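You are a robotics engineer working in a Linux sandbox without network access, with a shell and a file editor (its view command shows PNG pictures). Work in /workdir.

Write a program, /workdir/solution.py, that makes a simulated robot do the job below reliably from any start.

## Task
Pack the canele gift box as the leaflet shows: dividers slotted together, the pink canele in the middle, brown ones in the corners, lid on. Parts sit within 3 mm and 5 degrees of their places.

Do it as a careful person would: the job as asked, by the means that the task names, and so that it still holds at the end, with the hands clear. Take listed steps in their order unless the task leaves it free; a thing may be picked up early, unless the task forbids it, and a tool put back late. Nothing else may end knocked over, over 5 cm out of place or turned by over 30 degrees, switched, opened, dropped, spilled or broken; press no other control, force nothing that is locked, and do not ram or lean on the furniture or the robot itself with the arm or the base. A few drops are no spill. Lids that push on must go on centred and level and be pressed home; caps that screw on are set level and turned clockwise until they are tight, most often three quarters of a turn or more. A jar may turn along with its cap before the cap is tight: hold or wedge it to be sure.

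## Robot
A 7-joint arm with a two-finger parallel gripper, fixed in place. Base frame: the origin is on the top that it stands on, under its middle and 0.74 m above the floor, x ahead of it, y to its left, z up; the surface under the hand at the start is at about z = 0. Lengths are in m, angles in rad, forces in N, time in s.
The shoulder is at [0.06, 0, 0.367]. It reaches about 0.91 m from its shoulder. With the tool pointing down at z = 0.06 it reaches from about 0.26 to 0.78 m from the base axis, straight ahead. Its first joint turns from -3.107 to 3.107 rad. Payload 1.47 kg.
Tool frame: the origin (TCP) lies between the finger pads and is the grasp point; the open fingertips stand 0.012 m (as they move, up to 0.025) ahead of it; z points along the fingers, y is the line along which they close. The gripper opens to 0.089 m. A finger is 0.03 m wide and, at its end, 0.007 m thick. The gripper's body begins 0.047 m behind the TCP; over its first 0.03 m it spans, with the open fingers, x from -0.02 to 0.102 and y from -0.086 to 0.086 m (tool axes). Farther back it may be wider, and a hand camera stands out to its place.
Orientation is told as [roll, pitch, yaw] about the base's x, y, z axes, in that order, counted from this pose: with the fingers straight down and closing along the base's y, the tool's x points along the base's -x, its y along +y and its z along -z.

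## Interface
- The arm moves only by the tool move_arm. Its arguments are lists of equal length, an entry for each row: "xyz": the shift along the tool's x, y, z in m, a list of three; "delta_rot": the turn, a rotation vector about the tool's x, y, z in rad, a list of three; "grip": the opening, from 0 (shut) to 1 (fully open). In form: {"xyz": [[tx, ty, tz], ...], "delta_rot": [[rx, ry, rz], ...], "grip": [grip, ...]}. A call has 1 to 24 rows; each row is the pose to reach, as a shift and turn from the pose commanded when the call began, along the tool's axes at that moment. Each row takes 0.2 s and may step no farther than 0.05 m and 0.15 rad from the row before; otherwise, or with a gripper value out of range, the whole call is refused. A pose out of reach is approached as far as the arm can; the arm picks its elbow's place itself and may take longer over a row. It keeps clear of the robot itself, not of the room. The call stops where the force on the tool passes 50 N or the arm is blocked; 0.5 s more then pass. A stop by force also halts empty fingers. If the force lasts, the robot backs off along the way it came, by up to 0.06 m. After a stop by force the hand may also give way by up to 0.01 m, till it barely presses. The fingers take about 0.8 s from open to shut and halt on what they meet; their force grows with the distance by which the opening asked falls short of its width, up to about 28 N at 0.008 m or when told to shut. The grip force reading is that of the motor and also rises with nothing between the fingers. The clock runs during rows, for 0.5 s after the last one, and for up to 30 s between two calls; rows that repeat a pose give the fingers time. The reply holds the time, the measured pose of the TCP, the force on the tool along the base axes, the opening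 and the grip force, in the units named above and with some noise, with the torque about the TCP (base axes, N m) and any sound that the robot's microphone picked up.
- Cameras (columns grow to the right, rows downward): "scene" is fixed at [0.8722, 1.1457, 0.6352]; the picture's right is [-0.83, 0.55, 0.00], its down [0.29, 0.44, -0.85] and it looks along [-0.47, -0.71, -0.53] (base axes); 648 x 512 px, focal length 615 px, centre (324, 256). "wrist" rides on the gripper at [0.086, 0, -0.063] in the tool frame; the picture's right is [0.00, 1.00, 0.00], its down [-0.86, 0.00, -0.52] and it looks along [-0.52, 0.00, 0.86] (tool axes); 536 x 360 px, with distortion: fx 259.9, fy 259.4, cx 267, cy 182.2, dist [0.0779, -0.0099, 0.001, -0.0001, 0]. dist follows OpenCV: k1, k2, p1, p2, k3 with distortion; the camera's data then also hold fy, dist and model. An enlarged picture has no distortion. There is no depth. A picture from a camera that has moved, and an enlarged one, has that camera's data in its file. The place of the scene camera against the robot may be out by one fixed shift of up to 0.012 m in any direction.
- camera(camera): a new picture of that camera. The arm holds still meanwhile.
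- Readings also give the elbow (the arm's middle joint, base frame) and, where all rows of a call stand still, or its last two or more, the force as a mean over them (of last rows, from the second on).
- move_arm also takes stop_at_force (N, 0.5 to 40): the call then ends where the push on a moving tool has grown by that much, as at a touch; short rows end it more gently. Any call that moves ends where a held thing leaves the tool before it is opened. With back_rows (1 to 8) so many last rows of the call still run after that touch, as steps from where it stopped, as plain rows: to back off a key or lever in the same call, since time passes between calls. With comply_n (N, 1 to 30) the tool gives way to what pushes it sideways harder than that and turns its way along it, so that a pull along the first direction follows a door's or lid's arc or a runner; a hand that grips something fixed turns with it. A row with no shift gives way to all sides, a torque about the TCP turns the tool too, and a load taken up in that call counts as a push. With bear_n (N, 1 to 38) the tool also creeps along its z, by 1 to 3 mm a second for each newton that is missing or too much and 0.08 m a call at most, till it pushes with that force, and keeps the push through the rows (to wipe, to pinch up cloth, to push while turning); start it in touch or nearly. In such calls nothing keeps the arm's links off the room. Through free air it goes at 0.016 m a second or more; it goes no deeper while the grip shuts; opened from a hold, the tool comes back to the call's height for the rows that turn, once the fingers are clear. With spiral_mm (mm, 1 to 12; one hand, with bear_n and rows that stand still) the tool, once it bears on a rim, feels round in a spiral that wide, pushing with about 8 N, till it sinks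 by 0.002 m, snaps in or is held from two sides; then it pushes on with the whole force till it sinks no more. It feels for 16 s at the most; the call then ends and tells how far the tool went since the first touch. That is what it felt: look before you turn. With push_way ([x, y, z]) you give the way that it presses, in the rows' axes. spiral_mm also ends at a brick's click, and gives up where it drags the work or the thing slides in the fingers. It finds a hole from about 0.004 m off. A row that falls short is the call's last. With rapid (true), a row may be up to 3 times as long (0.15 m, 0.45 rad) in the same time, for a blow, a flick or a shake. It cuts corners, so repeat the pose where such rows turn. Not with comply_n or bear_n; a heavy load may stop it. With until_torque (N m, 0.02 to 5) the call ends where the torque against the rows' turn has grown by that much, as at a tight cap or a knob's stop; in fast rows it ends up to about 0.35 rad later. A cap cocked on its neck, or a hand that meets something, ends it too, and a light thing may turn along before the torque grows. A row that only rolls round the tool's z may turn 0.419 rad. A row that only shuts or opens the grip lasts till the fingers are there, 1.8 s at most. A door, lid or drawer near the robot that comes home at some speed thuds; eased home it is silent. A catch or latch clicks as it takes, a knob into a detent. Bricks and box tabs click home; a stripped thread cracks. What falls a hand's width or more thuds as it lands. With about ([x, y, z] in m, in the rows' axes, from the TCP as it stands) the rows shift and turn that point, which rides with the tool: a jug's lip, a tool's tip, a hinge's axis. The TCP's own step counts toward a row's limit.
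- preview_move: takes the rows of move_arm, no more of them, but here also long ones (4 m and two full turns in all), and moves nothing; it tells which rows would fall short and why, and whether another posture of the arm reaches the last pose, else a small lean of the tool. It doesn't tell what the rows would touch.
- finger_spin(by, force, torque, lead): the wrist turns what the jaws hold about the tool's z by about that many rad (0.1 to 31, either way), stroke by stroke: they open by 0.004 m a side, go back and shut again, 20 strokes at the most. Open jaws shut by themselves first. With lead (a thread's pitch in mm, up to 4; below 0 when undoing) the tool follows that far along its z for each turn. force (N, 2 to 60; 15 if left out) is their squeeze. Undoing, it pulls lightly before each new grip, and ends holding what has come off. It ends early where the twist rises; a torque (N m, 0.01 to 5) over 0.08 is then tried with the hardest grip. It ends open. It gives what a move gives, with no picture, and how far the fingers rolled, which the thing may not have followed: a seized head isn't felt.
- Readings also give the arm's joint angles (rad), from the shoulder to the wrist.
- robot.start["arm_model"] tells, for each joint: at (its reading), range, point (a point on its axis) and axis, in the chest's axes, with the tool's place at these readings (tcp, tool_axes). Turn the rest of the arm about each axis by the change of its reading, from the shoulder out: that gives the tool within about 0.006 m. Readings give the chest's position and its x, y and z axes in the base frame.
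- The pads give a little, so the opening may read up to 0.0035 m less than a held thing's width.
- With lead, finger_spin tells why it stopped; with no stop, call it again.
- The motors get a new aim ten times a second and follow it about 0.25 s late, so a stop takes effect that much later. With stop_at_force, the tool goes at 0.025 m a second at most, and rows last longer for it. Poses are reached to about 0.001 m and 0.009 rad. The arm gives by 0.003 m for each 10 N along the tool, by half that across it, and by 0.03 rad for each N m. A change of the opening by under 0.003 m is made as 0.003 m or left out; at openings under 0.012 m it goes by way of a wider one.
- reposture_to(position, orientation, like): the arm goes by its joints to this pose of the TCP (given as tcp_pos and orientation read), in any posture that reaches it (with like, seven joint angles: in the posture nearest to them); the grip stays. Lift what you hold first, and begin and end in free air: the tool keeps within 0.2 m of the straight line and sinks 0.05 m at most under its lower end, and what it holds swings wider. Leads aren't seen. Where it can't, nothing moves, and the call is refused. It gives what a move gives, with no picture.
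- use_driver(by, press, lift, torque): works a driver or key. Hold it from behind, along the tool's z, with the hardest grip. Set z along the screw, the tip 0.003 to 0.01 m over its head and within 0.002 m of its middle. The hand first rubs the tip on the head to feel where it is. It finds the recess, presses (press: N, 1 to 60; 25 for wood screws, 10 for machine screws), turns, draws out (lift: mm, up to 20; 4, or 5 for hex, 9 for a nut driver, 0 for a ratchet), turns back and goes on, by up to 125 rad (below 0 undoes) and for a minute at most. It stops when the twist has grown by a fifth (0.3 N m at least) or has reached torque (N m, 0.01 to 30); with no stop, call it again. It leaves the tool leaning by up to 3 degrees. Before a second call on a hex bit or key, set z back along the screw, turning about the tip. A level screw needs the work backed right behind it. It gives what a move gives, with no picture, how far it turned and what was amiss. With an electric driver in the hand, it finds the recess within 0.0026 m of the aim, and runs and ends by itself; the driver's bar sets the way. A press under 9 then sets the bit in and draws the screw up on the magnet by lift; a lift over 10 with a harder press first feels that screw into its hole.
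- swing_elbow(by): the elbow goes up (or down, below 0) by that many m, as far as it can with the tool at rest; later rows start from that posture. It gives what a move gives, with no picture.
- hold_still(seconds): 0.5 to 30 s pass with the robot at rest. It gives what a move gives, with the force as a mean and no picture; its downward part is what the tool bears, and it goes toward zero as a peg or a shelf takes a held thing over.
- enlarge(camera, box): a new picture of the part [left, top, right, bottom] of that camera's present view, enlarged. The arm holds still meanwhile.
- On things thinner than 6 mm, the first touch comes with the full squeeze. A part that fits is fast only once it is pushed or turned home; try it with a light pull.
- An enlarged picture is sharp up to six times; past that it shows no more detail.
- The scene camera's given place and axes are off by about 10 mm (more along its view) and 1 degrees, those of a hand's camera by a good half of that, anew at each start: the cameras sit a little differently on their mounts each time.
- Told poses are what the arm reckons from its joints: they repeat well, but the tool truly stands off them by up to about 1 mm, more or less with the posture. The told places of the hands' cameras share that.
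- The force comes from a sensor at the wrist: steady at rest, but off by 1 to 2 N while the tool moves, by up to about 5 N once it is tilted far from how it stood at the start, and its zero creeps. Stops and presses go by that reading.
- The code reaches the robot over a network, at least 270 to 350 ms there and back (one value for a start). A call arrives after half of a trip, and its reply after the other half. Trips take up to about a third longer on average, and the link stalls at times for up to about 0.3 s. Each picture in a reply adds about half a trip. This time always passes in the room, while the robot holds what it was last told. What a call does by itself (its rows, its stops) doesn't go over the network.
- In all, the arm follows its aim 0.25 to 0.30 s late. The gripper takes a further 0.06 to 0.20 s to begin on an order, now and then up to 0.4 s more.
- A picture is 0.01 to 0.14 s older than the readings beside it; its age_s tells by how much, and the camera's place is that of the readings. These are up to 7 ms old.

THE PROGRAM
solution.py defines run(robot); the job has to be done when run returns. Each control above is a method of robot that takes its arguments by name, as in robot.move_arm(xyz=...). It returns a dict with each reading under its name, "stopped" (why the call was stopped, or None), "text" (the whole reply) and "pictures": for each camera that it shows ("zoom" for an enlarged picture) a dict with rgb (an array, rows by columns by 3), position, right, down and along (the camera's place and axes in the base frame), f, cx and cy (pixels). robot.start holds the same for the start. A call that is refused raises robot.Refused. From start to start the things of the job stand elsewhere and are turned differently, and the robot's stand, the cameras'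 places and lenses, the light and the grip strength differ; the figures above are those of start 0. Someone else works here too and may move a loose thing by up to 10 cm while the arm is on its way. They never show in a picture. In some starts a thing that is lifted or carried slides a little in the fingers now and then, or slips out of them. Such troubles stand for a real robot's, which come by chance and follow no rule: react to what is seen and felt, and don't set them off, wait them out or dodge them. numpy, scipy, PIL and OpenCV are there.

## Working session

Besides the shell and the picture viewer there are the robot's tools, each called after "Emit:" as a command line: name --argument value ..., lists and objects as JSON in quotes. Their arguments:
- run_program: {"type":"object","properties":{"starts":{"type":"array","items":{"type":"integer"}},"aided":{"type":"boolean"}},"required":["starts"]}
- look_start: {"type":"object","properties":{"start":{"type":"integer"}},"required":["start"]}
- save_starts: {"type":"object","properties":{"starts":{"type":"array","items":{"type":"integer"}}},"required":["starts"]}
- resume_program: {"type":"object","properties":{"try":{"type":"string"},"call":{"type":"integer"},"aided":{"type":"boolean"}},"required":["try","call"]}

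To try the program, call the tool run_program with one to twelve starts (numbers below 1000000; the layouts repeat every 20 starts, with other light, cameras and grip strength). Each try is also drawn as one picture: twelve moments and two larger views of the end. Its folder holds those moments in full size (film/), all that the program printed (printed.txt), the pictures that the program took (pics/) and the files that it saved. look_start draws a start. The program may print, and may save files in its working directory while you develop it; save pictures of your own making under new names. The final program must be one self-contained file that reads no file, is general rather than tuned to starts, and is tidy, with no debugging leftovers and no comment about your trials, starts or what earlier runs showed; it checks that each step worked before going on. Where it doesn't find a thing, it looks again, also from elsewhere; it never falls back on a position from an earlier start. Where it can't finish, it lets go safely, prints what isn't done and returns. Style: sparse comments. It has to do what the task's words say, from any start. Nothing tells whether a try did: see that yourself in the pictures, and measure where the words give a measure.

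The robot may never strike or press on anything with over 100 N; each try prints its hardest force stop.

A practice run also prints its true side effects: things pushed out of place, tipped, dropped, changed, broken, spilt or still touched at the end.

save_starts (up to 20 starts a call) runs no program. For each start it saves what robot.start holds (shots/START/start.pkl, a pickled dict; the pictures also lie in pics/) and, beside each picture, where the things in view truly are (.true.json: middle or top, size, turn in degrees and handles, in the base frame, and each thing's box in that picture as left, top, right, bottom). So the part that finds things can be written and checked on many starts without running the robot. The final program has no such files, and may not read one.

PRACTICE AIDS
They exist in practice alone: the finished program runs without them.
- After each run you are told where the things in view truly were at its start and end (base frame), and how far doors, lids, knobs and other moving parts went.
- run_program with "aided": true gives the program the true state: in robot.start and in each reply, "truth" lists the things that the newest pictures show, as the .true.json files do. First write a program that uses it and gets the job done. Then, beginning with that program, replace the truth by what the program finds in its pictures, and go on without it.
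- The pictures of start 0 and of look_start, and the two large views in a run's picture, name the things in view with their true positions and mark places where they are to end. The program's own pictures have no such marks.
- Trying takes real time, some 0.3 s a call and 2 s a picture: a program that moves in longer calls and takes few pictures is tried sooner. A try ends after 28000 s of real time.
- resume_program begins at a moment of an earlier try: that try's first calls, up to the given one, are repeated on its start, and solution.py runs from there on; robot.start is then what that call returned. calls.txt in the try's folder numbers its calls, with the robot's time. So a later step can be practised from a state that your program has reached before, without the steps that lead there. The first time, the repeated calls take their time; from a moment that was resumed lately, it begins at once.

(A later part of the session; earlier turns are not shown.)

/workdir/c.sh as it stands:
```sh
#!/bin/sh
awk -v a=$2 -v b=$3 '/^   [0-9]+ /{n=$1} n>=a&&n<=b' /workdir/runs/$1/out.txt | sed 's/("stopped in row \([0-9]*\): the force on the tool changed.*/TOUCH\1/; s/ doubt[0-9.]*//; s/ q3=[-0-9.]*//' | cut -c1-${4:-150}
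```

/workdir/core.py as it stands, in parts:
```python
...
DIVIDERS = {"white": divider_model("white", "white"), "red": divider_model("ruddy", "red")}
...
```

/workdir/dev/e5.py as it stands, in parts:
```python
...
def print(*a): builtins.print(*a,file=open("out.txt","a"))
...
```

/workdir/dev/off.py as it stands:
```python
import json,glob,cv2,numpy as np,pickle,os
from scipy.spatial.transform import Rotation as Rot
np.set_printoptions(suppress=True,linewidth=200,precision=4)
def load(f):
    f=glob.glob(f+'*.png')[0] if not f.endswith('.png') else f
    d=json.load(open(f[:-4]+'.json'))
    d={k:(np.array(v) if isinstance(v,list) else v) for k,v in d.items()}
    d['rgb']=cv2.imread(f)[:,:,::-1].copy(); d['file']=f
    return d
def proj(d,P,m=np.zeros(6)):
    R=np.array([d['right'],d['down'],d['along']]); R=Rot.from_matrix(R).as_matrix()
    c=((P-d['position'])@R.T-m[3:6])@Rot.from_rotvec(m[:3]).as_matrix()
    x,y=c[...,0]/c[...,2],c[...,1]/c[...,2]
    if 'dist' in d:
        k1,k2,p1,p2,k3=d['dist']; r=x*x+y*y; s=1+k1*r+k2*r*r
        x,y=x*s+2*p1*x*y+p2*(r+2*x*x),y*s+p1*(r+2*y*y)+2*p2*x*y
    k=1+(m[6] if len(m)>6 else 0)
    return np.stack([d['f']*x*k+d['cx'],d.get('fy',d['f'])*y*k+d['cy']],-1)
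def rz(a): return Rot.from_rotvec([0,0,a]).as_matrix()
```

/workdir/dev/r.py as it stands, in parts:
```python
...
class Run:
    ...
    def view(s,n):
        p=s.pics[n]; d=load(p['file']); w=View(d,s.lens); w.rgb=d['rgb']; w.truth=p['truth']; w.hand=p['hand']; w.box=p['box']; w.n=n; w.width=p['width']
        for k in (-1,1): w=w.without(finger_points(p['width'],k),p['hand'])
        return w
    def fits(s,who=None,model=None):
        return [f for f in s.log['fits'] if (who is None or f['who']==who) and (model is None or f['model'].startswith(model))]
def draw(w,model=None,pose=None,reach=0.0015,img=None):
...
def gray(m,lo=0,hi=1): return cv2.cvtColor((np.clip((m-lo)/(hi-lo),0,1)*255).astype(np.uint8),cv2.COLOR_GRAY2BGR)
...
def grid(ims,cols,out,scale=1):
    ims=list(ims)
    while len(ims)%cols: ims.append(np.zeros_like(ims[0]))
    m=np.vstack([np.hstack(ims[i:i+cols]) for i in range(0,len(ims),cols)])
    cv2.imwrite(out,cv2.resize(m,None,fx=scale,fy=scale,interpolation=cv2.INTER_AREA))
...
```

Emit:
run_program --starts '[31,38,59,46,34,36,32,35,37,48,42,44]' --aided true

```text
start 31: the program ran to its end; ended at 642 s after 412 calls; force stops 0; side effects: none; picture: runs/020_start31/film.png
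truly, at the start (base frame, m): paulownia box middle [0.402, 0.385, 0.016], turned 95.0 degrees; box divider middle [0.386, 0.53, 0.023], turned 173.0 degrees; box divider middle [0.39, 0.564, 0.023], turned 173.0 degrees; box divider middle [0.394, 0.598, 0.023], turned 173.0 degrees; box divider middle [0.398, 0.632, 0.023], turned 173.0 degrees; plain canele middle [0.325, 0.055, 0.029], turned 90.0 degrees; plain canele middle [0.325, 0.13, 0.029], turned 107.0 degrees; plain canele middle [0.325, 0.205, 0.029], turned 124.0 degrees; plain canele middle [0.4, 0.055, 0.029], turned 141.0 degrees; matcha canele middle [0.4, 0.13, 0.029], turned 158.0 degrees; matcha canele middle [0.4, 0.205, 0.029], turned 175.0 degrees; matcha canele middle [0.456, -0.023, 0.017], turned 165.0 degrees; matcha canele middle [0.475, 0.13, 0.029], turned -151.0 degrees; berry canele middle [0.475, 0.205, 0.029], turned -134.0 degrees; wooden box lid middle [0.407, 0.77, 0.036], turned 92.0 degrees; canele board middle [0.4, 0.13, 0.005], turned 90.0 degrees
truly, at the end (base frame, m): paulownia box middle [0.404, 0.387, 0.016], turned 95.0 degrees; wooden box lid middle [0.404, 0.386, 0.042], turned 94.0 degrees; canele box leaflet middle [0.159, 0.408, 0.133], turned 88.0 degrees; divider board middle [0.391, 0.579, 0.01], turned 84.0 degrees; canele board middle [0.4, 0.13, 0.005], turned 90.0 degrees
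T 62 pack_divider the move was stopped: stopped in row 4: the held thing left the tool; the commanded pose is now the measured one
T 279 pack_canele the brown canele does not stand in the middle of its cell
T 301 pack_canele the move was stopped: stopped in row 12: the held thing left the tool; the commanded pose is now the measured one
The gift box is packed.
off 1.9 1.3 1.1 1.0 0.7 1.1 1.4 1.0 1.2 calls 412

start 38: the program ran to its end; ended at 668 s after 426 calls; force stops 0; side effects: none; picture: runs/020_start38/film.png
truly, at the start (base frame, m): paulownia box middle [0.285, 0.379, 0.016], turned 77.0 degrees; box divider middle [0.294, 0.539, 0.023], turned -174.0 degrees; box divider middle [0.29, 0.573, 0.023], turned -174.0 degrees; box divider middle [0.287, 0.607, 0.023], turned -174.0 degrees; box divider middle [0.283, 0.641, 0.023], turned -174.0 degrees; plain canele middle [0.234, 0.035, 0.029], turned -57.0 degrees; plain canele middle [0.225, 0.13, 0.029], turned 107.0 degrees; plain canele middle [0.225, 0.205, 0.029], turned 124.0 degrees; plain canele middle [0.3, 0.055, 0.029], turned 141.0 degrees; matcha canele middle [0.3, 0.13, 0.029], turned 158.0 degrees; matcha canele middle [0.3, 0.205, 0.029], turned 175.0 degrees; matcha canele middle [0.367, 0.001, 0.024], turned -130.0 degrees; matcha canele middle [0.375, 0.13, 0.029], turned -151.0 degrees; berry canele middle [0.375, 0.205, 0.029], turned -134.0 degrees; wooden box lid middle [0.298, 0.784, 0.036], turned 90.0 degrees; canele box leaflet middle [0.061, 0.431, 0.133], turned 91.0 degrees
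truly, at the end (base frame, m): paulownia box middle [0.284, 0.379, 0.016], turned 77.0 degrees; wooden box lid middle [0.284, 0.378, 0.042], turned 77.0 degrees; canele box leaflet middle [0.061, 0.431, 0.133], turned 91.0 degrees; divider board middle [0.289, 0.586, 0.01], turned 95.0 degrees; canele board middle [0.3, 0.13, 0.005], turned 90.0 degrees
T 282 pack_canele the hand fell short of its goal
T 334 pack_canele the hand fell short of its goal
The gift box is packed.
off 1.1 1.3 1.3 1.2 0.5 1.2 1.2 1.5 1.6 calls 426

start 59: the program ran to its end; ended at 566 s after 389 calls; force stops 0; side effects: none; picture: runs/020_start59/film.png
truly, at the start (base frame, m): paulownia box middle [0.326, 0.381, 0.016], turned 99.0 degrees; box divider middle [0.276, 0.535, 0.023], turned -177.0 degrees; box divider middle [0.274, 0.569, 0.023], turned -177.0 degrees; box divider middle [0.272, 0.603, 0.023], turned -177.0 degrees; box divider middle [0.271, 0.637, 0.023], turned -177.0 degrees; plain canele middle [0.225, 0.055, 0.029], turned 90.0 degrees; plain canele middle [0.225, 0.13, 0.029], turned 107.0 degrees; plain canele middle [0.225, 0.205, 0.029], turned 124.0 degrees; plain canele middle [0.3, 0.055, 0.029], turned 141.0 degrees; matcha canele middle [0.3, 0.13, 0.029], turned 158.0 degrees; matcha canele middle [0.3, 0.205, 0.029], turned 175.0 degrees; matcha canele middle [0.367, 0.02, 0.029], turned 115.0 degrees; matcha canele middle [0.375, 0.13, 0.029], turned -151.0 degrees; berry canele middle [0.375, 0.205, 0.029], turned -134.0 degrees; wooden box lid middle [0.227, 0.786, 0.036], turned 95.0 degrees; canele board middle [0.3, 0.13, 0.005], turned 90.0 degrees
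truly, at the end (base frame, m): paulownia box middle [0.326, 0.381, 0.016], turned 99.0 degrees; box divider middle [0.352, 0.385, 0.019], turned -81.0 degrees; box divider middle [0.299, 0.376, 0.019], turned -81.0 degrees; box divider middle [0.33, 0.354, 0.019], turned -170.0 degrees; box divider middle [0.322, 0.408, 0.019], turned -171.0 degrees; plain canele middle [0.225, 0.055, 0.029], turned 90.0 degrees; plain canele middle [0.264, 0.425, 0.025], turned 107.0 degrees; plain canele middle [0.37, 0.443, 0.025], turned 124.0 degrees; plain canele middle [0.389, 0.335, 0.025], turned 141.0 degrees; matcha canele middle [0.379, 0.389, 0.025], turned 158.0 degrees; matcha canele middle [0.317, 0.434, 0.025], turned 174.0 degrees; matcha canele middle [0.335, 0.326, 0.025], turned 115.0 degrees; matcha canele middle [0.272, 0.372, 0.025], turned -152.0 degrees; berry canele middle [0.327, 0.38, 0.025], turned -134.0 degrees; wooden box lid middle [0.227, 0.786, 0.036], turned 95.0 degrees; canele board middle [0.3, 0.13, 0.005], turned 90.0 degrees
T 306 pack_canele the arm does not get there
T 325 pack_canele the arm does not get there
T 344 pack_canele the arm does not get there
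T 362 pack_canele the brown canele is no longer there
T 387 pack_canele the brown canele is no longer there
Stopped, as the brown canele is no longer there. Not done: a brown canele, the check of the caneles, the lid.
off 1.1 1.8 1.5 1.9 1.3 1.7 1.3 1.3 calls 389

start 46: the program ran to its end; ended at 567 s after 277 calls; force stops 0; side effects: none; picture: runs/020_start46/film.png
truly, at the start (base frame, m): paulownia box middle [0.368, -0.415, 0.016], turned -1.0 degrees; box divider middle [0.524, -0.4, 0.023], turned 90.0 degrees; box divider middle [0.558, -0.4, 0.023], turned 90.0 degrees; box divider middle [0.592, -0.4, 0.023], turned 90.0 degrees; box divider middle [0.626, -0.4, 0.023], turned 90.0 degrees; plain canele middle [0.055, -0.325, 0.029], turned 0.0 degrees; plain canele middle [0.13, -0.325, 0.029], turned 17.0 degrees; plain canele middle [0.205, -0.325, 0.029], turned 34.0 degrees; plain canele middle [0.055, -0.4, 0.029], turned 51.0 degrees; matcha canele middle [0.13, -0.4, 0.029], turned 68.0 degrees; matcha canele middle [0.205, -0.4, 0.029], turned 85.0 degrees; matcha canele middle [0.055, -0.475, 0.029], turned 102.0 degrees; matcha canele middle [0.13, -0.475, 0.029], turned 119.0 degrees; berry canele middle [0.205, -0.475, 0.029], turned 136.0 degrees; wooden box lid middle [0.753, -0.341, 0.036], turned -88.0 degrees; canele box leaflet middle [0.322, -0.159, 0.133], turned -1.0 degrees
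truly, at the end (base frame, m): paulownia box middle [0.366, -0.419, 0.016], turned -1.0 degrees; box divider middle [0.366, -0.446, 0.019], turned 179.0 degrees; box divider middle [0.367, -0.391, 0.019], turned 180.0 degrees; box divider middle [0.589, -0.4, 0.023], turned 90.0 degrees; box divider middle [0.623, -0.4, 0.023], turned 91.0 degrees; plain canele middle [0.055, -0.325, 0.029], turned 0.0 degrees; plain canele middle [0.13, -0.325, 0.029], turned 17.0 degrees; plain canele middle [0.205, -0.325, 0.029], turned 34.0 degrees; plain canele middle [0.055, -0.4, 0.029], turned 51.0 degrees; matcha canele middle [0.13, -0.4, 0.029], turned 68.0 degrees; matcha canele middle [0.205, -0.4, 0.029], turned 85.0 degrees; matcha canele middle [0.055, -0.475, 0.029], turned 102.0 degrees; matcha canele middle [0.13, -0.475, 0.029], turned 119.0 degrees; berry canele middle [0.205, -0.475, 0.029], turned 136.0 degrees; wooden box lid middle [0.753, -0.341, 0.036], turned -88.0 degrees; divider board middle [0.572, -0.4, 0.01], turned 0.0 degrees
T 94 pack_divider the divider does not go in
T 137 pack_divider the divider does not go in
T 181 pack_divider the divider does not go in
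T 226 pack_divider the divider does not go in
T 271 pack_divider the divider does not go in
Stopped, as the divider does not go in. Not done: a red divider, a red divider, a pink canele, a green canele, a green canele, a green canele, a green canele, a brown canele, a brown canele, a brown canele, a brown canele, the check of the caneles, the lid.
off  calls 277

start 34: the program ran to its end; ended at 625 s after 377 calls; force stops 0; side effects: none; picture: runs/020_start34/film.png
truly, at the start (base frame, m): paulownia box middle [0.395, 0.327, 0.016], turned 94.0 degrees; box divider middle [0.4, 0.474, 0.023], turned -180.0 degrees; box divider middle [0.4, 0.508, 0.023], turned -180.0 degrees; box divider middle [0.4, 0.542, 0.023], turned -180.0 degrees; box divider middle [0.4, 0.576, 0.023], turned -180.0 degrees; plain canele middle [0.325, 0.005, 0.029], turned 90.0 degrees; plain canele middle [0.325, 0.08, 0.029], turned 107.0 degrees; plain canele middle [0.325, 0.155, 0.029], turned 124.0 degrees; plain canele middle [0.4, 0.005, 0.029], turned 141.0 degrees; matcha canele middle [0.4, 0.08, 0.029], turned 158.0 degrees; matcha canele middle [0.4, 0.155, 0.029], turned 175.0 degrees; matcha canele middle [0.46, -0.063, 0.019], turned -77.0 degrees; matcha canele middle [0.475, 0.08, 0.029], turned -151.0 degrees; berry canele middle [0.475, 0.155, 0.029], turned -134.0 degrees; wooden box lid middle [0.377, 0.74, 0.036], turned 115.0 degrees; canele board middle [0.4, 0.08, 0.005], turned 90.0 degrees
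truly, at the end (base frame, m): paulownia box middle [0.395, 0.328, 0.016], turned 93.0 degrees; wooden box lid middle [0.395, 0.328, 0.042], turned 93.0 degrees; canele box leaflet middle [0.157, 0.362, 0.133], turned 88.0 degrees; divider board middle [0.4, 0.525, 0.01], turned 90.0 degrees; canele board middle [0.4, 0.08, 0.005], turned 90.0 degrees
T 332 pack_lid the lid is no longer there
T 347 pack_lid the move was stopped: stopped in row 5: the held thing left the tool; the commanded pose is now the measured one
The gift box is packed.
off 1.1 1.0 0.9 1.4 1.1 0.9 0.8 0.5 0.6 calls 375

start 36: the program ran to its end; ended at 877 s after 522 calls; force stops 0; side effects: none; picture: runs/020_start36/film.png
truly, at the start (base frame, m): paulownia box middle [0.388, 0.375, 0.016], turned 85.0 degrees; box divider middle [0.41, 0.529, 0.023], turned 178.0 degrees; box divider middle [0.411, 0.563, 0.023], turned 178.0 degrees; box divider middle [0.413, 0.597, 0.023], turned 178.0 degrees; box divider middle [0.414, 0.631, 0.023], turned 178.0 degrees; plain canele middle [0.325, 0.055, 0.029], turned 90.0 degrees; plain canele middle [0.325, 0.13, 0.029], turned 107.0 degrees; plain canele middle [0.325, 0.205, 0.029], turned 124.0 degrees; plain canele middle [0.4, 0.055, 0.029], turned 141.0 degrees; matcha canele middle [0.4, 0.13, 0.029], turned 158.0 degrees; matcha canele middle [0.4, 0.205, 0.029], turned 175.0 degrees; matcha canele middle [0.475, 0.055, 0.029], turned -168.0 degrees; matcha canele middle [0.475, 0.13, 0.029], turned -151.0 degrees; berry canele middle [0.475, 0.205, 0.029], turned -134.0 degrees; wooden box lid middle [0.301, 0.789, 0.036], turned 18.0 degrees; canele board middle [0.4, 0.13, 0.005], turned 90.0 degrees
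truly, at the end (base frame, m): paulownia box middle [0.389, 0.375, 0.016], turned 84.0 degrees; wooden box lid middle [0.388, 0.374, 0.042], turned -6.0 degrees; canele box leaflet middle [0.163, 0.402, 0.133], turned 90.0 degrees; divider board middle [0.412, 0.578, 0.01], turned 88.0 degrees; canele board middle [0.4, 0.13, 0.005], turned 90.0 degrees
T 64 pack_divider the hand fell short of its goal
T 237 pack_canele the hand fell short of its goal
T 267 pack_canele the hand fell short of its goal
T 331 pack_canele the brown canele does not stand in the middle of its cell
T 350 pack_canele the brown canele is not clearly seen
T 450 pack_canele the brown canele is not clearly seen
The gift box is packed.
off 2.2 1.5 1.1 1.5 1.6 1.6 1.6 1.9 1.3 calls 522

start 32: the program ran to its end; ended at 641 s after 383 calls; force stops 0; side effects: none; picture: runs/020_start32/film.png
truly, at the start (base frame, m): paulownia box middle [0.455, 0.332, 0.016], turned 81.0 degrees; box divider middle [0.45, 0.474, 0.023], turned -180.0 degrees; box divider middle [0.45, 0.508, 0.023], turned -180.0 degrees; box divider middle [0.45, 0.542, 0.023], turned -180.0 degrees; box divider middle [0.45, 0.576, 0.023], turned -180.0 degrees; plain canele middle [0.375, 0.005, 0.029], turned 90.0 degrees; plain canele middle [0.375, 0.08, 0.029], turned 107.0 degrees; plain canele middle [0.375, 0.155, 0.029], turned 124.0 degrees; plain canele middle [0.45, 0.005, 0.029], turned 141.0 degrees; matcha canele middle [0.45, 0.08, 0.029], turned 158.0 degrees; matcha canele middle [0.46, 0.167, 0.029], turned 66.0 degrees; matcha canele middle [0.525, 0.005, 0.029], turned -168.0 degrees; matcha canele middle [0.525, 0.08, 0.029], turned -151.0 degrees; berry canele middle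 [0.525, 0.155, 0.029], turned -134.0 degrees; wooden box lid middle [0.433, 0.754, 0.036], turned 1.0 degrees; canele board middle [0.45, 0.08, 0.005], turned 90.0 degrees
truly, at the end (base frame, m): paulownia box middle [0.454, 0.331, 0.016], turned 81.0 degrees; wooden box lid middle [0.454, 0.331, 0.042], turned -10.0 degrees; canele box leaflet middle [0.217, 0.383, 0.133], turned 92.0 degrees; divider board middle [0.45, 0.522, 0.01], turned 90.0 degrees; canele board middle [0.45, 0.08, 0.005], turned 90.0 degrees
T 242 pack_canele the brown canele does not stand in the middle of its cell
T 267 pack_canele the canele met something on its way down
The gift box is packed.
off 0.7 1.5 0.6 0.8 0.5 0.6 1.0 0.7 0.5 calls 383

start 35: the program ran to its end; ended at 343 s after 217 calls; force stops 0; side effects: none; picture: runs/020_start35/film.png
truly, at the start (base frame, m): paulownia box middle [0.383, 0.386, 0.016], turned 3.0 degrees; box divider middle [0.4, 0.524, 0.023], turned -180.0 degrees; box divider middle [0.4, 0.558, 0.023], turned -180.0 degrees; box divider middle [0.4, 0.592, 0.023], turned -180.0 degrees; box divider middle [0.4, 0.626, 0.023], turned -180.0 degrees; plain canele middle [0.325, 0.055, 0.029], turned 90.0 degrees; plain canele middle [0.325, 0.13, 0.029], turned 107.0 degrees; plain canele middle [0.325, 0.205, 0.029], turned 124.0 degrees; plain canele middle [0.4, 0.055, 0.029], turned 141.0 degrees; matcha canele middle [0.4, 0.13, 0.029], turned 158.0 degrees; matcha canele middle [0.4, 0.205, 0.029], turned 175.0 degrees; matcha canele middle [0.472, 0.041, 0.029], turned 37.0 degrees; matcha canele middle [0.475, 0.13, 0.029], turned -151.0 degrees; berry canele middle [0.475, 0.205, 0.029], turned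 -134.0 degrees; wooden box lid middle [0.301, 0.786, 0.036], turned -143.0 degrees; canele board middle [0.4, 0.13, 0.005], turned 90.0 degrees
truly, at the end (base frame, m): paulownia box middle [0.384, 0.385, 0.016], turned 3.0 degrees; box divider middle [0.411, 0.387, 0.019], turned -87.0 degrees; box divider middle [0.357, 0.383, 0.019], turned -87.0 degrees; box divider middle [0.385, 0.358, 0.019], turned -177.0 degrees; box divider middle [0.382, 0.412, 0.019], turned -177.0 degrees; plain canele middle [0.325, 0.055, 0.029], turned 90.0 degrees; plain canele middle [0.325, 0.13, 0.029], turned 107.0 degrees; plain canele middle [0.325, 0.205, 0.029], turned 124.0 degrees; plain canele middle [0.4, 0.055, 0.029], turned 141.0 degrees; matcha canele middle [0.4, 0.13, 0.029], turned 158.0 degrees; matcha canele middle [0.4, 0.205, 0.029], turned 175.0 degrees; matcha canele middle [0.472, 0.041, 0.029], turned 37.0 degrees; matcha canele middle [0.475, 0.13, 0.029], turned -151.0 degrees; berry canele middle [0.377, 0.381, 0.023], turned -83.0 degrees; wooden box lid middle [0.301, 0.786, 0.036], turned -143.0 degrees; divider board middle [0.4, 0.573, 0.01], turned 90.0 degrees
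T 102 pack_canele the move was stopped: stopped in row 11: the held thing left the tool; the commanded pose is now the measured one
T 130 pack_canele no canele is to be seen
T 159 pack_canele no canele is to be seen
T 187 pack_canele no canele is to be seen
T 216 pack_canele no canele is to be seen
Stopped, as no canele is to be seen. Not done: a pink canele, a green canele, a green canele, a green canele, a green canele, a brown canele, a brown canele, a brown canele, a brown canele, the check of the caneles, the lid.
off 7.8t94 calls 217

start 37: the program ran to its end; ended at 588 s after 375 calls; force stops 0; side effects: none; picture: runs/020_start37/film.png
truly, at the start (base frame, m): paulownia box middle [0.409, 0.326, 0.016], turned 97.0 degrees; box divider middle [0.4, 0.474, 0.023], turned -180.0 degrees; box divider middle [0.4, 0.508, 0.023], turned -180.0 degrees; box divider middle [0.4, 0.542, 0.023], turned -180.0 degrees; box divider middle [0.4, 0.576, 0.023], turned -180.0 degrees; plain canele middle [0.325, 0.005, 0.029], turned 90.0 degrees; plain canele middle [0.325, 0.08, 0.029], turned 107.0 degrees; plain canele middle [0.325, 0.155, 0.029], turned 124.0 degrees; plain canele middle [0.389, 0.004, 0.029], turned -55.0 degrees; matcha canele middle [0.4, 0.08, 0.029], turned 158.0 degrees; matcha canele middle [0.4, 0.155, 0.029], turned 175.0 degrees; matcha canele middle [0.475, 0.005, 0.029], turned -168.0 degrees; matcha canele middle [0.475, 0.08, 0.029], turned -151.0 degrees; berry canele middle [0.475, 0.155, 0.029], turned -134.0 degrees; wooden box lid middle [0.469, 0.736, 0.036], turned -35.0 degrees; canele box leaflet middle [0.159, 0.369, 0.133], turned 91.0 degrees
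truly, at the end (base frame, m): paulownia box middle [0.408, 0.324, 0.016], turned 96.0 degrees; wooden box lid middle [0.408, 0.324, 0.042], turned 6.0 degrees; canele box leaflet middle [0.159, 0.369, 0.133], turned 91.0 degrees; divider board middle [0.4, 0.524, 0.01], turned 90.0 degrees; canele board middle [0.4, 0.08, 0.005], turned 90.0 degrees
T 134 pack_canele the canele met something on its way down
The gift box is packed.
off 0.6 2.4 1.4 0.7 1.2 1.7 1.1 0.5 0.6 calls 373

start 48: the program ran to its end; ended at 558 s after 339 calls; force stops 0; side effects: none; picture: runs/020_start48/film.png
truly, at the start (base frame, m): paulownia box middle [0.463, 0.316, 0.016], turned 91.0 degrees; box divider middle [0.462, 0.474, 0.023], turned 179.0 degrees; box divider middle [0.463, 0.508, 0.023], turned 179.0 degrees; box divider middle [0.463, 0.542, 0.023], turned 179.0 degrees; box divider middle [0.463, 0.576, 0.023], turned 179.0 degrees; plain canele middle [0.375, 0.005, 0.029], turned 90.0 degrees; plain canele middle [0.375, 0.08, 0.029], turned 107.0 degrees; plain canele middle [0.375, 0.155, 0.029], turned 124.0 degrees; plain canele middle [0.45, 0.005, 0.029], turned 141.0 degrees; matcha canele middle [0.45, 0.08, 0.029], turned 158.0 degrees; matcha canele middle [0.46, 0.166, 0.029], turned 45.0 degrees; matcha canele middle [0.525, 0.005, 0.029], turned -168.0 degrees; matcha canele middle [0.525, 0.08, 0.029], turned -151.0 degrees; berry canele middle [0.525, 0.155, 0.029], turned -134.0 degrees; wooden box lid middle [0.409, 0.735, 0.036], turned -174.0 degrees; canele board middle [0.45, 0.08, 0.005], turned 90.0 degrees
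truly, at the end (base frame, m): paulownia box middle [0.464, 0.315, 0.016], turned 92.0 degrees; wooden box lid middle [0.465, 0.315, 0.042], turned -178.0 degrees; canele box leaflet middle [0.217, 0.326, 0.133], turned 89.0 degrees; divider board middle [0.463, 0.524, 0.01], turned 90.0 degrees; canele board middle [0.45, 0.08, 0.005], turned 90.0 degrees
The gift box is packed.
off 0.6 0.6 1.0 1.4 1.3 1.4 0.6 0.9 0.7 calls 339

start 42: the program ran to its end; ended at 584 s after 371 calls; force stops 0; side effects: none; picture: runs/020_start42/film.png
truly, at the start (base frame, m): paulownia box middle [0.405, 0.371, 0.016], turned 90.0 degrees; box divider middle [0.42, 0.529, 0.023], turned -178.0 degrees; box divider middle [0.419, 0.563, 0.023], turned -178.0 degrees; box divider middle [0.418, 0.597, 0.023], turned -178.0 degrees; box divider middle [0.417, 0.631, 0.023], turned -178.0 degrees; plain canele middle [0.325, 0.055, 0.029], turned 90.0 degrees; plain canele middle [0.325, 0.13, 0.029], turned 107.0 degrees; plain canele middle [0.325, 0.205, 0.029], turned 124.0 degrees; plain canele middle [0.4, 0.055, 0.029], turned 141.0 degrees; matcha canele middle [0.4, 0.13, 0.029], turned 158.0 degrees; matcha canele middle [0.4, 0.205, 0.029], turned 175.0 degrees; matcha canele middle [0.443, -0.017, 0.019], turned -98.0 degrees; matcha canele middle [0.475, 0.13, 0.029], turned -151.0 degrees; berry canele middle [0.475, 0.205, 0.029], turned -134.0 degrees; wooden box lid middle [0.312, 0.791, 0.036], turned -15.0 degrees; canele board middle [0.4, 0.13, 0.005], turned 90.0 degrees
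truly, at the end (base frame, m): paulownia box middle [0.404, 0.371, 0.016], turned 90.0 degrees; wooden box lid middle [0.404, 0.372, 0.042], turned -90.0 degrees; canele box leaflet middle [0.16, 0.402, 0.133], turned 88.0 degrees; divider board middle [0.417, 0.573, 0.01], turned 91.0 degrees; canele board middle [0.4, 0.13, 0.005], turned 90.0 degrees
T 289 pack_canele the fingers missed the canele
The gift box is packed.
off 1.1 3.0 1.1 1.3 1.2 0.7 1.6 1.2 1.0 calls 371

start 44: the program ran to its end; ended at 104 s after 75 calls; force stops 0; side effects: none; picture: runs/020_start44/film.png
truly, at the start (base frame, m): paulownia box middle [0.483, 0.333, 0.016], turned 82.0 degrees; box divider middle [0.45, 0.474, 0.023], turned -180.0 degrees; box divider middle [0.45, 0.508, 0.023], turned -180.0 degrees; box divider middle [0.45, 0.542, 0.023], turned -180.0 degrees; box divider middle [0.45, 0.576, 0.023], turned -180.0 degrees; plain canele middle [0.375, 0.005, 0.029], turned 90.0 degrees; plain canele middle [0.375, 0.08, 0.029], turned 107.0 degrees; plain canele middle [0.375, 0.155, 0.029], turned 124.0 degrees; plain canele middle [0.45, 0.005, 0.029], turned 141.0 degrees; matcha canele middle [0.45, 0.08, 0.029], turned 158.0 degrees; matcha canele middle [0.45, 0.155, 0.029], turned 175.0 degrees; matcha canele middle [0.49, -0.064, 0.019], turned -32.0 degrees; matcha canele middle [0.525, 0.08, 0.029], turned -151.0 degrees; berry canele middle [0.525, 0.155, 0.029], turned -134.0 degrees; wooden box lid middle [0.359, 0.737, 0.036], turned 91.0 degrees; canele board middle [0.45, 0.08, 0.005], turned 90.0 degrees
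truly, at the end (base frame, m): paulownia box middle [0.483, 0.333, 0.016], turned 82.0 degrees; box divider middle [0.45, 0.474, 0.023], turned -180.0 degrees; box divider middle [0.45, 0.508, 0.023], turned -180.0 degrees; box divider middle [0.45, 0.542, 0.023], turned -180.0 degrees; box divider middle [0.45, 0.576, 0.023], turned -180.0 degrees; plain canele middle [0.375, 0.005, 0.029], turned 90.0 degrees; plain canele middle [0.375, 0.08, 0.029], turned 107.0 degrees; plain canele middle [0.375, 0.155, 0.029], turned 124.0 degrees; plain canele middle [0.45, 0.005, 0.029], turned 141.0 degrees; matcha canele middle [0.45, 0.08, 0.029], turned 158.0 degrees; matcha canele middle [0.45, 0.155, 0.029], turned 175.0 degrees; matcha canele middle [0.49, -0.064, 0.019], turned -32.0 degrees; matcha canele middle [0.525, 0.08, 0.029], turned -151.0 degrees; berry canele middle [0.525, 0.155, 0.029], turned -134.0 degrees; wooden box lid middle [0.359, 0.737, 0.036], turned 91.0 degrees; divider board middle [0.45, 0.525, 0.01], turned 90.0 degrees
T 24 pack_divider the white divider is not clearly seen
T 36 pack_divider the white divider is not clearly seen
T 48 pack_divider the white divider is not clearly seen
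T 60 pack_divider the white divider is not clearly seen
T 73 pack_divider the white divider is not clearly seen
Stopped, as the white divider is not clearly seen. Not done: a white divider, a white divider, a red divider, a red divider, a pink canele, a green canele, a green canele, a green canele, a green canele, a brown canele, a brown canele, a brown canele, a brown canele, the check of the caneles, the lid.
off  calls 75
```

```bash
cd /workdir && ls runs | grep 020_ | tr '\n' ' '; echo; echo == 44; ./c.sh 020_start44 17 25 170; echo == 46; ./c.sh 020_start46 56 82 150
```

```text
020_start31 020_start32 020_start34 020_start35 020_start36 020_start37 020_start38 020_start42 020_start44 020_start46 020_start48 020_start59 
== 44
   17 move t34 [460.8 486.9 244.4] F[0.4, -0.2, -0.1] w88.9/88.8 g0.0  
   19 move t37 [468.4 509.6  98.7] F[0.2, -0.1, 0.3] w17.9/18.0 g0.1  
     fit#20 fetch_divider div-white [451.6 507.9 10.0 y-0.0 t0.0] d[ 0.  -0.1  0. ] m0.52 n27 err [ 1.6 -0.1  0. ] tyaw -180.0 ttilt 0
     end_on -1.2
   21 move t39 [468.5 507.7  98.9] F[0.1, -0.2, -0.2] w17.9/18.0 g0.0  
     fit#22 fetch_divider div-white [451.9 508.0 10.0 y-0.0 t0.0] d[0.  0.1 0. ] m0.46 n24 err [ 1.9 -0.   0. ] tyaw -180.0 ttilt 0
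     end_on -1.6
   23 move t41 [468.4 507.8  98.9] F[0.0, -0.2, 0.0] w17.9/18.0 g0.1  
     fit#24 fetch_divider div-white [451.8 508.1 10.0 y0.0 t0.0] d[0.  0.1 0. ] m0.50 n26 err [1.8 0.1 0. ] tyaw -180.0 ttilt 0
     end_on -1.6
TROUBLE pack_divider the white divider is not clearly seen call 24
   25 move t43 [467.3 508.   98.5] F[0.0, -0.1, 0.0] w30.0/29.9 g0.0  
== 46
   56 move t114 [ 368.3 -355.4  191.4] F[0.2, -0.2, 0.8] w88.3/88.8 g0.0  
     fit#57 track_box box [367.6 -413.4 0.0 y-89.7 t0.0] d[-0.8 -0.3  0. ] m1.00 n52 err [-0.4 -0.4  0. ] tyaw 0.0 ttilt 0
     fit#57 divider_sits div-white [367.9 -440.8 6.0 y0.2 t0.0] d[ 0.2 -0.4  0. ] m0.54 n28 err [-0.1 -0.8  0. ] tyaw -180.0 ttilt 0
STEP pack_divider red
   58 move t116 [ 522.4 -363.4  256.1] F[-0.4, -0.2, 0.6] w88.3/88.8 g0.0  
   60 move t119 [ 589.6 -432.7  100. ] F[0.4, -0.6, 0.5] w18.3/18.0 g0.0  
     fit#61 fetch_divider div-red [590.1 -401.7 10.0 y-89.7 t0.0] d[ 0.  -0.2  0. ] m0.81 n42 err [-0.9 -1.7  0. ] tyaw 90.0 ttilt 0
     end_on -2.0
   62 move t122 [ 590.6 -422.1   68. ] F[0.0, -0.5, 0.1] w18.3/18.0 g0.0  
   63 move t125 [ 589.8 -421.8   46.3] F[-0.3, -0.1, 0.3] w18.3/18.0 g0.0 touch5 
   64 move t126 [ 589.9 -421.9   46.5] F[-0.3, -0.1, 0.2] w2.8/0.0 g25.0  
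   65 move t128 [ 590.3 -421.5   89.8] F[0.3, -0.3, 0.1] w2.8/0.0 g24.9  
   66 move t132 [ 340.5 -455.6  102.1] F[-0.2, -0.1, 0.0] w2.8/0.0 g25.2  
     fit#67 track_box box [367.4 -413.5 0.0 y-89.7 t0.0] d[ 0.1 -0.1  0. ] m1.00 n43 err [-0.6 -0.5 -0. ] tyaw 0.0 ttilt 0
     fit#68 divider_in_hand div-red [340.4 -433.4 65.6 y-89.5 t0.2] d[ 0.  -0.1  0. ] m1.00 n15 err [-0.6  0.6 -0.4] tyaw 90.0 ttilt 0
     end_on 0.2
   69 move t134 [ 340.4 -435.9   78.7] F[0.1, -0.3, 0.2] w2.8/0.0 g25.9  
   70 move t139 [ 340.5 -435.6   59.2] F[-0.1, -0.1, 0.2] w2.8/0.0 g25.5 touch3 
   71 move t140 [ 340.7 -435.8   56.5] F[-0.1, -0.1, 1.0] w2.8/0.0 g25.0 touch5 TOUCH4
   72 move t142 [ 340.9 -435.1   72.5] F[-0.3, -0.2, 0.6] w2.8/0.0 g25.6  
   73 move t144 [ 340.7 -436.4   65.9] F[-0.2, -0.4, 0.2] w2.8/0.0 g26.3 touch3 TOUCH7
   74 move t146 [ 340.  -435.8   72.8] F[0.3, -0.1, 0.3] w2.8/0.0 g25.3  
   75 move t149 [ 339.3 -435.6   58.7] F[-0.2, -0.1, 0.1] w2.8/0.0 g25.0 touch3 
   76 move t151 [ 339.2 -436.    56.6] F[-0.4, -0.2, 0.9] w2.8/0.0 g25.7 touch5 TOUCH4
   77 move t152 [ 339.1 -435.6   72.3] F[0.1, 0.1, -0.1] w2.8/0.0 g25.6  
   78 move t155 [ 341.6 -435.3   58.5] F[-0.1, -0.1, 0.2] w2.8/0.0 g25.1 touch3 
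   79 move t157 [ 341.4 -436.1   56.4] F[-0.5, -0.2, 1.0] w2.8/0.0 g25.4 touch5 TOUCH4
   80 move t159 [ 342.1 -435.2   72.1] F[-0.6, -0.1, 0.0] w2.8/0.0 g25.4  
   81 move t160 [ 340.5 -455.3  102.6] F[-0.3, -0.2, 0.1] w2.8/0.0 g25.4  
     fit#82 track_box box [368.6 -413.8 0.0 y-89.7 t0.0] d[0.3 1.2 0. ] m1.00 n43 err [-0.4  0.2 -0. ] tyaw 0.0 ttilt 0
     fit#83 divider_in_hand div-red [340.3 -433.3 66.1 y-89.6 t0.0] d[ 0.  -0.1  0. ] m1.00 n15 err [-0.7 -0.3  0.1] tyaw 90.0 ttilt 0
     end_on -0.0
```

```bash
cd /workdir && echo == 35; ./c.sh 020_start35 94 106 170; echo == 31; ./c.sh 020_start31 57 70 170;  ./c.sh 020_start31 295 304 170; echo == 34; ./c.sh 020_start34 340 350 170
```

```text
== 35
   95 move t172 [457.8 203.4 101.6] F[-0.1, 0.1, 0.6] w42.9/43.0 g0.1  
     fit#96 locate_canele can-pink [474.9 204.6 10.5 y0.0 t0.0] d[3.8 1.4 0.5] m1.00 n62 err [-0.1 -0.4 -0. ] tyaw -134.0 ttilt 0
     fit#96 locate_canele can-pink [474.3 204.7 10.4 y0.0 t1.3] d[-0.6  0.1 -0.1] m1.00 n62 err [-0.3 -0.4 -0.1] tyaw -134.0 ttilt 0
     fit#96 locate_canele can-pink [474.8 204.6 10.0 y0.0 t0.0] d[-0.1 -0.   0. ] m0.97 n60 err [-0.2 -0.4 -0.5] tyaw -134.0 ttilt 0
   98 move t174 [475.1 203.6  76.7] F[-0.7, -0.1, -0.1] w42.9/43.0 g0.1  
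   99 move t177 [475.6 204.6  60.8] F[-0.3, -0.2, 0.7] w42.9/43.0 g0.1 touch3 
   100 move t178 [475.5 204.5  60.8] F[-0.5, -0.1, 0.9] w31.2/29.1 g5.4  
   101 move t180 [474.7 204.  109.4] F[-0.1, 0.2, 0.0] w31.2/29.1 g5.4  
   102 move t183 [404.9 386.2 111.7] F[-0.3, -0.1, 0.1] w28.9/29.1 g0.0  ('stopped in row 11: the held thing left the tool; the commanded pose is now the measured one', [
TROUBLE pack_canele the move was stopped: stopped in row 11: the held thing left the tool; the commanded pose is now the measured one call 102
   103 move t185 [404.8 386.  111.6] F[-0.3, 0.1, 0.0] w40.8/40.9 g0.0  
   104 move t186 [404.9 385.9 120.1] F[-0.5, -0.1, 0.2] w40.8/40.9 g0.1  
STEP pack_canele pink
   105 move t187 [325.  380.7 190.9] F[0.0, -0.1, 0.3] w88.9/88.8 g0.0  
     fit#106 track_box box [383.5 384.2 0.0 y3.3 t0.0] d[-0.1 -0.1  0. ] m1.00 n52 err [-0.5 -0.8  0. ] tyaw 3.0 ttilt 0
== 31
   57 move t109 [404.6 596.6  99.9] F[-0.2, 0.0, 0.3] w18.5/18.0 g0.0  
     fit#58 fetch_divider div-red [395.8 597.9 10.0 y-6.8 t0.0] d[0.  0.1 0. ] m0.81 n42 err [ 1.8 -0.1  0. ] tyaw 173.0 ttilt 0
     end_on -3.0
   59 move t112 [393.6 599.6  68.9] F[0.0, -0.2, 0.5] w18.5/18.0 g0.0  
   60 move t114 [392.6 598.2  46.7] F[-0.1, 0.1, 0.0] w18.5/18.0 g0.0 touch5 
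   61 move t116 [392.6 598.2  46.6] F[-0.2, 0.0, -0.1] w2.7/0.0 g24.9  
   62 move t118 [392.3 598.3  89.4] F[-0.2, 0.0, -0.1] w0.0/0.0 g20.6  ('stopped in row 4: the held thing left the tool; the commanded pose is now the measured one', ['st
TROUBLE pack_divider the move was stopped: stopped in row 4: the held thing left the tool; the commanded pose is now the measured one call 62
   63 move t119 [392.3 598.4  89.2] F[-0.2, 0.1, -0.1] w12.0/12.0 g0.0  
   64 move t120 [392.  597.6 119.8] F[0.0, 0.0, -0.2] w12.0/12.0 g0.1  
STEP pack_divider red
   65 move t122 [344.  381.4 191.9] F[-0.4, 0.2, 0.0] w88.7/88.8 g0.1  
     fit#66 track_box box [402.6 386.5 0.0 y5.1 t0.0] d[ 0.1 -0.3  0. ] m1.00 n52 err [-0.4  0.5  0. ] tyaw 95.0 ttilt 0
     fit#66 divider_sits div-red [405.0 359.6 6.0 y5.1 t0.0] d[0. 0. 0.] m0.00 n0 err [ 29.  -23.4   0. ] tyaw -85.0 ttilt 0
   67 move t125 [359.7 538.1 248.8] F[-0.8, -0.3, -0.2] w88.7/88.8 g0.0  
   69 move t129 [407.8 629.8  99.8] F[-0.5, -0.1, 0.5] w18.5/18.0 g0.1  
     fit#70 fetch_divider div-red [398.9 631.5 10.0 y-6.8 t0.0] d[-0.   0.2  0. ] m0.77 n40 err [0.9 0.5 0. ] tyaw 173.0 ttilt 0
     end_on -1.6
   297 move t469 [325.  130.4  76.5] F[-0.3, 0.1, 0.1] w42.8/43.0 g0.1  
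   298 move t472 [325.  130.1  60.7] F[-0.3, 0.3, 0.2] w42.8/43.0 g0.0 touch3 
   299 move t473 [325.  130.   60.7] F[-0.4, 0.3, 0.4] w32.0/29.7 g4.4  
   300 move t475 [324.5 130.1 110.2] F[0.0, 0.0, 0.1] w32.0/29.7 g4.3  
   301 move t478 [406.5 301.1 110.7] F[0.1, 0.5, 0.0] w29.5/29.7 g0.0  ('stopped in row 12: the held thing left the tool; the commanded pose is now the measured one', ['s
TROUBLE pack_canele the move was stopped: stopped in row 12: the held thing left the tool; the commanded pose is now the measured one call 301
   302 move t479 [406.8 301.4 110.8] F[-0.1, 0.2, 0.4] w41.5/41.5 g0.0  
   303 move t480 [405.9 301.3 120.1] F[-0.1, -0.2, 0.4] w41.5/41.5 g0.0  
STEP pack_canele brown
   304 move t481 [345. 382. 192.] F[-0.9, 0.2, 0.1] w88.7/88.8 g0.1  
     fit#305 track_box box [403.1 387.1 0.0 y4.6 t0.0] d[-0.5  0.2  0. ] m1.00 n52 err [-0.9  1.1  0. ] tyaw 95.0 ttilt 0
== 34
   342 move t562 [309.7 740.9 129.1] F[0.1, -0.6, -0.1] w60.0/60.0 g0.0  
     fit#343 take_lid lid [311.6 762.6 0.0 y25.6 t0.0] d[-0.1 -0.6  0. ] m0.88 n60 err [ 0.6 -0.4 -0.5] tyaw 116.0 ttilt 0
   344 move t564 [311.2 754.3 107.2] F[0.2, -0.6, -0.1] w44.7/45.0 g0.1  
   345 move t567 [311.  754.   77.3] F[0.5, -0.4, -0.2] w44.7/45.0 g0.1 touch5 
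   346 move t569 [311.1 754.2  77.3] F[0.3, -0.3, 0.9] w24.0/0.0 g25.0  
   347 move t571 [310.4 754.2 145.7] F[0.3, -0.4, -0.2] w0.0/0.0 g19.8  ('stopped in row 5: the held thing left the tool; the commanded pose is now the measured one', ['s
TROUBLE pack_lid the move was stopped: stopped in row 5: the held thing left the tool; the commanded pose is now the measured one call 347
   348 move t573 [310.5 754.3 145.8] F[0.3, -0.2, 0.0] w12.0/12.0 g0.1  
STEP pack_lid
   349 move t576 [336.6 324.  241.2] F[0.6, 0.0, -0.3] w88.7/88.8 g0.0  
```

```bash
cd /workdir && cat > dev/e3.py <<'E'
from r import *
np.set_printoptions(suppress=True,linewidth=200,precision=3)
R=Run('020_start31')
for n in (58,68):
    print(n,[(t['centre'],t['yaw'],t['tilt']) for t in R.pics[n]['truth'] if t['name']=='box divider'])
print([(n,[(t['centre'],t['tilt']) for t in p['truth'] if t['name']=='plain canele']) for n,p in R.pics.items() if n in(296,305,309,310)])
ims=[]
ims.append(draw(R.view(68))); ims.append(draw(R.view(305)))
R=Run('020_start35'); ims.append(draw(R.view(106)))
R=Run('020_start44'); f=R.fits('fetch_divider')[0]; w=R.view(20); ims+=[draw(w,DIVIDERS['white'],f['pose']),gray(w.maps['white'])]
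R=Run('020_start46'); w=R.view(57); ims.append(draw(w))
grid([cv2.resize(i,(600,403)) for i in ims],3,'/workdir/m1.png',1)
for n in (37,38,39,57,67):
    if n in R.pics: print(n,[(t['centre'],t['yaw'],t['tilt']) for t in R.pics[n]['truth'] if t['name'] in('box divider','paulownia box')])
E
python dev/e3.py; ./c.sh 020_start46 24 56 150
```

```text
58 [([0.43, 0.388, 0.019], -85.0, 0), ([0.376, 0.383, 0.019], -85.0, 0), ([0.394, 0.598, 0.023], 173.0, 0), ([0.398, 0.631, 0.023], 173.0, 0)]
68 [([0.43, 0.388, 0.019], -85.0, 0), ([0.376, 0.383, 0.019], -85.0, 0), ([0.393, 0.598, 0.023], 173.0, 0), ([0.398, 0.631, 0.023], 173.0, 0)]
[(305, [([0.325, 0.055, 0.029], 0), ([0.388, 0.241, 0.029], 0), ([0.454, 0.445, 0.025], 0), ([0.4, 0.055, 0.029], 0)]), (309, [([0.325, 0.055, 0.029], 0), ([0.388, 0.241, 0.029], 0), ([0.454, 0.445, 0.025], 0), ([0.4, 0.055, 0.029], 0)])]
37 [([0.368, -0.414, 0.016], 0.0, 0), ([0.524, -0.4, 0.023], 90.0, 0), ([0.368, -0.387, 0.019], 180.0, 0), ([0.592, -0.4, 0.023], 90.0, 0), ([0.626, -0.4, 0.023], 90.0, 0)]
57 [([0.368, -0.413, 0.016], 0.0, 0), ([0.368, -0.44, 0.019], -180.0, 0), ([0.368, -0.386, 0.019], -180.0, 0), ([0.591, -0.4, 0.023], 90.0, 0), ([0.624, -0.4, 0.023], 90.0, 0)]
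67 [([0.368, -0.413, 0.016], 0.0, 0), ([0.368, -0.44, 0.019], -180.0, 0), ([0.368, -0.386, 0.019], -180.0, 0), ([0.341, -0.434, 0.079], 90.0, 0), ([0.624, -0.4, 0.023], 90.0, 0)]
   24 move t49 [ 409.6 -388.2  102.8] F[0.6, -0.3, 0.5] w2.8/0.0 g25.0  
     fit#25 track_box box [367.9 -415.0 0.0 y-90.5 t0.0] d[-0.4  0.3  0. ] m1.00 n42 err [-0.1  0.  -0. ] tyaw -1.0 ttilt 0
     fit#26 divider_in_hand div-white [387.8 -388.6 66.1 y-0.6 t0.1] d[-0.  -0.5  0. ] m0.67 n10 err [-0.2  0.4  0.1] tyaw 180.0 ttilt 0
     end_on 0.2
   27 move t51 [ 389.6 -387.8   78.7] F[-0.1, -0.2, -0.3] w2.8/0.0 g25.0  
   28 move t55 [ 389.8 -387.5   58.5] F[0.0, 0.0, 0.2] w2.8/0.0 g25.5 touch3 
   29 move t58 [ 390.6 -387.1   42.5] F[-0.3, 0.1, 0.8] w2.8/0.0 g25.2 touch5 TOUCH10
   30 move t60 [ 389.6 -386.6   43. ] F[-0.1, -0.2, 0.3] w12.7/13.0 g0.1  
   31 move t61 [ 390.  -386.8  100.2] F[-0.1, 0.2, -0.1] w12.7/13.0 g0.1  
   32 move t65 [ 368.  -356.7  191.4] F[0.2, 0.2, 0.3] w88.8/88.8 g0.1  
     fit#33 track_box box [368.0 -414.3 0.0 y-90.3 t0.0] d[-0.7  0.1  0. ] m1.00 n52 err [ 0.  -0.3  0. ] tyaw 0.0 ttilt 0
     fit#33 divider_sits div-white [368.6 -386.8 6.0 y-0.3 t0.0] d[0.4 0.4 0. ] m1.00 n52 err [0.6 0.2 0. ] tyaw 180.0 ttilt 0
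STEP pack_divider white
   34 move t68 [ 521.1 -371.4  254. ] F[-0.5, 0.0, 0.6] w88.8/88.8 g0.1  
   36 move t72 [ 524.5 -433.5   98.8] F[-0.4, 0.3, 0.2] w17.6/18.0 g0.0  
     fit#37 fetch_divider div-white [522.9 -403.0 10.0 y-89.8 t0.0] d[ 0.  -0.2  0. ] m0.87 n45 err [-1.1 -3.   0. ] tyaw 90.0 ttilt 0
     end_on -2.8
   38 move t74 [ 523.7 -421.7   68.4] F[0.1, -0.4, 0.1] w17.6/18.0 g0.0  
   39 move t77 [ 522.5 -421.9   46.7] F[-0.1, -0.1, 0.4] w17.6/18.0 g0.0 touch5 
   40 move t79 [ 522.5 -421.9   46.8] F[0.0, -0.1, 0.4] w2.8/0.0 g25.4  
   41 move t80 [ 523.  -421.6   89.6] F[0.1, -0.1, -0.2] w2.8/0.0 g25.6  
   42 move t85 [ 409.2 -440.8  101.8] F[0.1, -0.3, -0.1] w2.8/0.0 g25.5  
     fit#43 track_box box [367.9 -414.2 0.0 y-90.4 t0.0] d[-0.1 -0.2  0. ] m1.00 n43 err [-0.1 -0.2 -0. ] tyaw 0.0 ttilt 0
     fit#44 divider_in_hand div-white [387.5 -440.8 65.0 y-0.8 t0.1] d[-0.  -0.2 -0. ] m0.93 n14 err [-0.5  0.1  0. ] tyaw 180.0 ttilt 0
     end_on -0.0
   45 move t88 [ 389.5 -441.3   79.2] F[-0.4, -0.3, -0.1] w2.8/0.0 g25.2  
   46 move t91 [ 388.8 -441.1   64.5] F[-0.4, -0.1, 0.7] w3.2/0.0 g25.1 touch3 TOUCH14
   47 move t93 [ 389.2 -441.3   73.3] F[0.3, 0.2, 0.1] w2.8/0.0 g24.9  
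   48 move t95 [ 390.3 -440.7   63.5] F[0.0, -0.7, 0.3] w2.8/0.0 g24.8 touch3 TOUCH10
   49 move t97 [ 390.  -441.2   73.9] F[-0.2, -0.3, -0.1] w2.8/0.0 g25.2  
   50 move t100 [ 389.6 -441.6   64.3] F[0.0, 0.1, 0.4] w2.8/0.0 g24.8 touch3 TOUCH10
   51 move t101 [ 389.6 -442.    72.9] F[-0.4, -0.3, 0.0] w2.8/0.0 g24.9  
   52 move t104 [ 389.2 -439.9   58.5] F[-0.2, -0.2, 0.4] w2.8/0.0 g25.8 touch3 
   53 move t107 [ 389.6 -440.4   43. ] F[0.2, 0.0, 1.3] w2.8/0.0 g25.3 touch5 TOUCH10
   54 move t108 [ 389.4 -439.1   42.9] F[-0.1, -0.3, 0.2] w12.7/13.0 g0.0  
   55 move t110 [ 389.  -439.8  100.2] F[-0.2, -0.4, 0.0] w12.7/13.0 g0.1  
   56 move t114 [ 368.3 -355.4  191.4] F[0.2, -0.2, 0.8] w88.3/88.8 g0.0  
     fit#57 track_box box [367.6 -413.4 0.0 y-89.7 t0.0] d[-0.8 -0.3  0. ] m1.00 n52 err [-0.4 -0.4  0. ] tyaw 0.0 ttilt 0
     fit#57 divider_sits div-white [367.9 -440.8 6.0 y0.2 t0.0] d[ 0.2 -0.4  0. ] m0.54 n28 err [-0.1 -0.8  0. ] tyaw -180.0 ttilt 0
STEP pack_divider red
```

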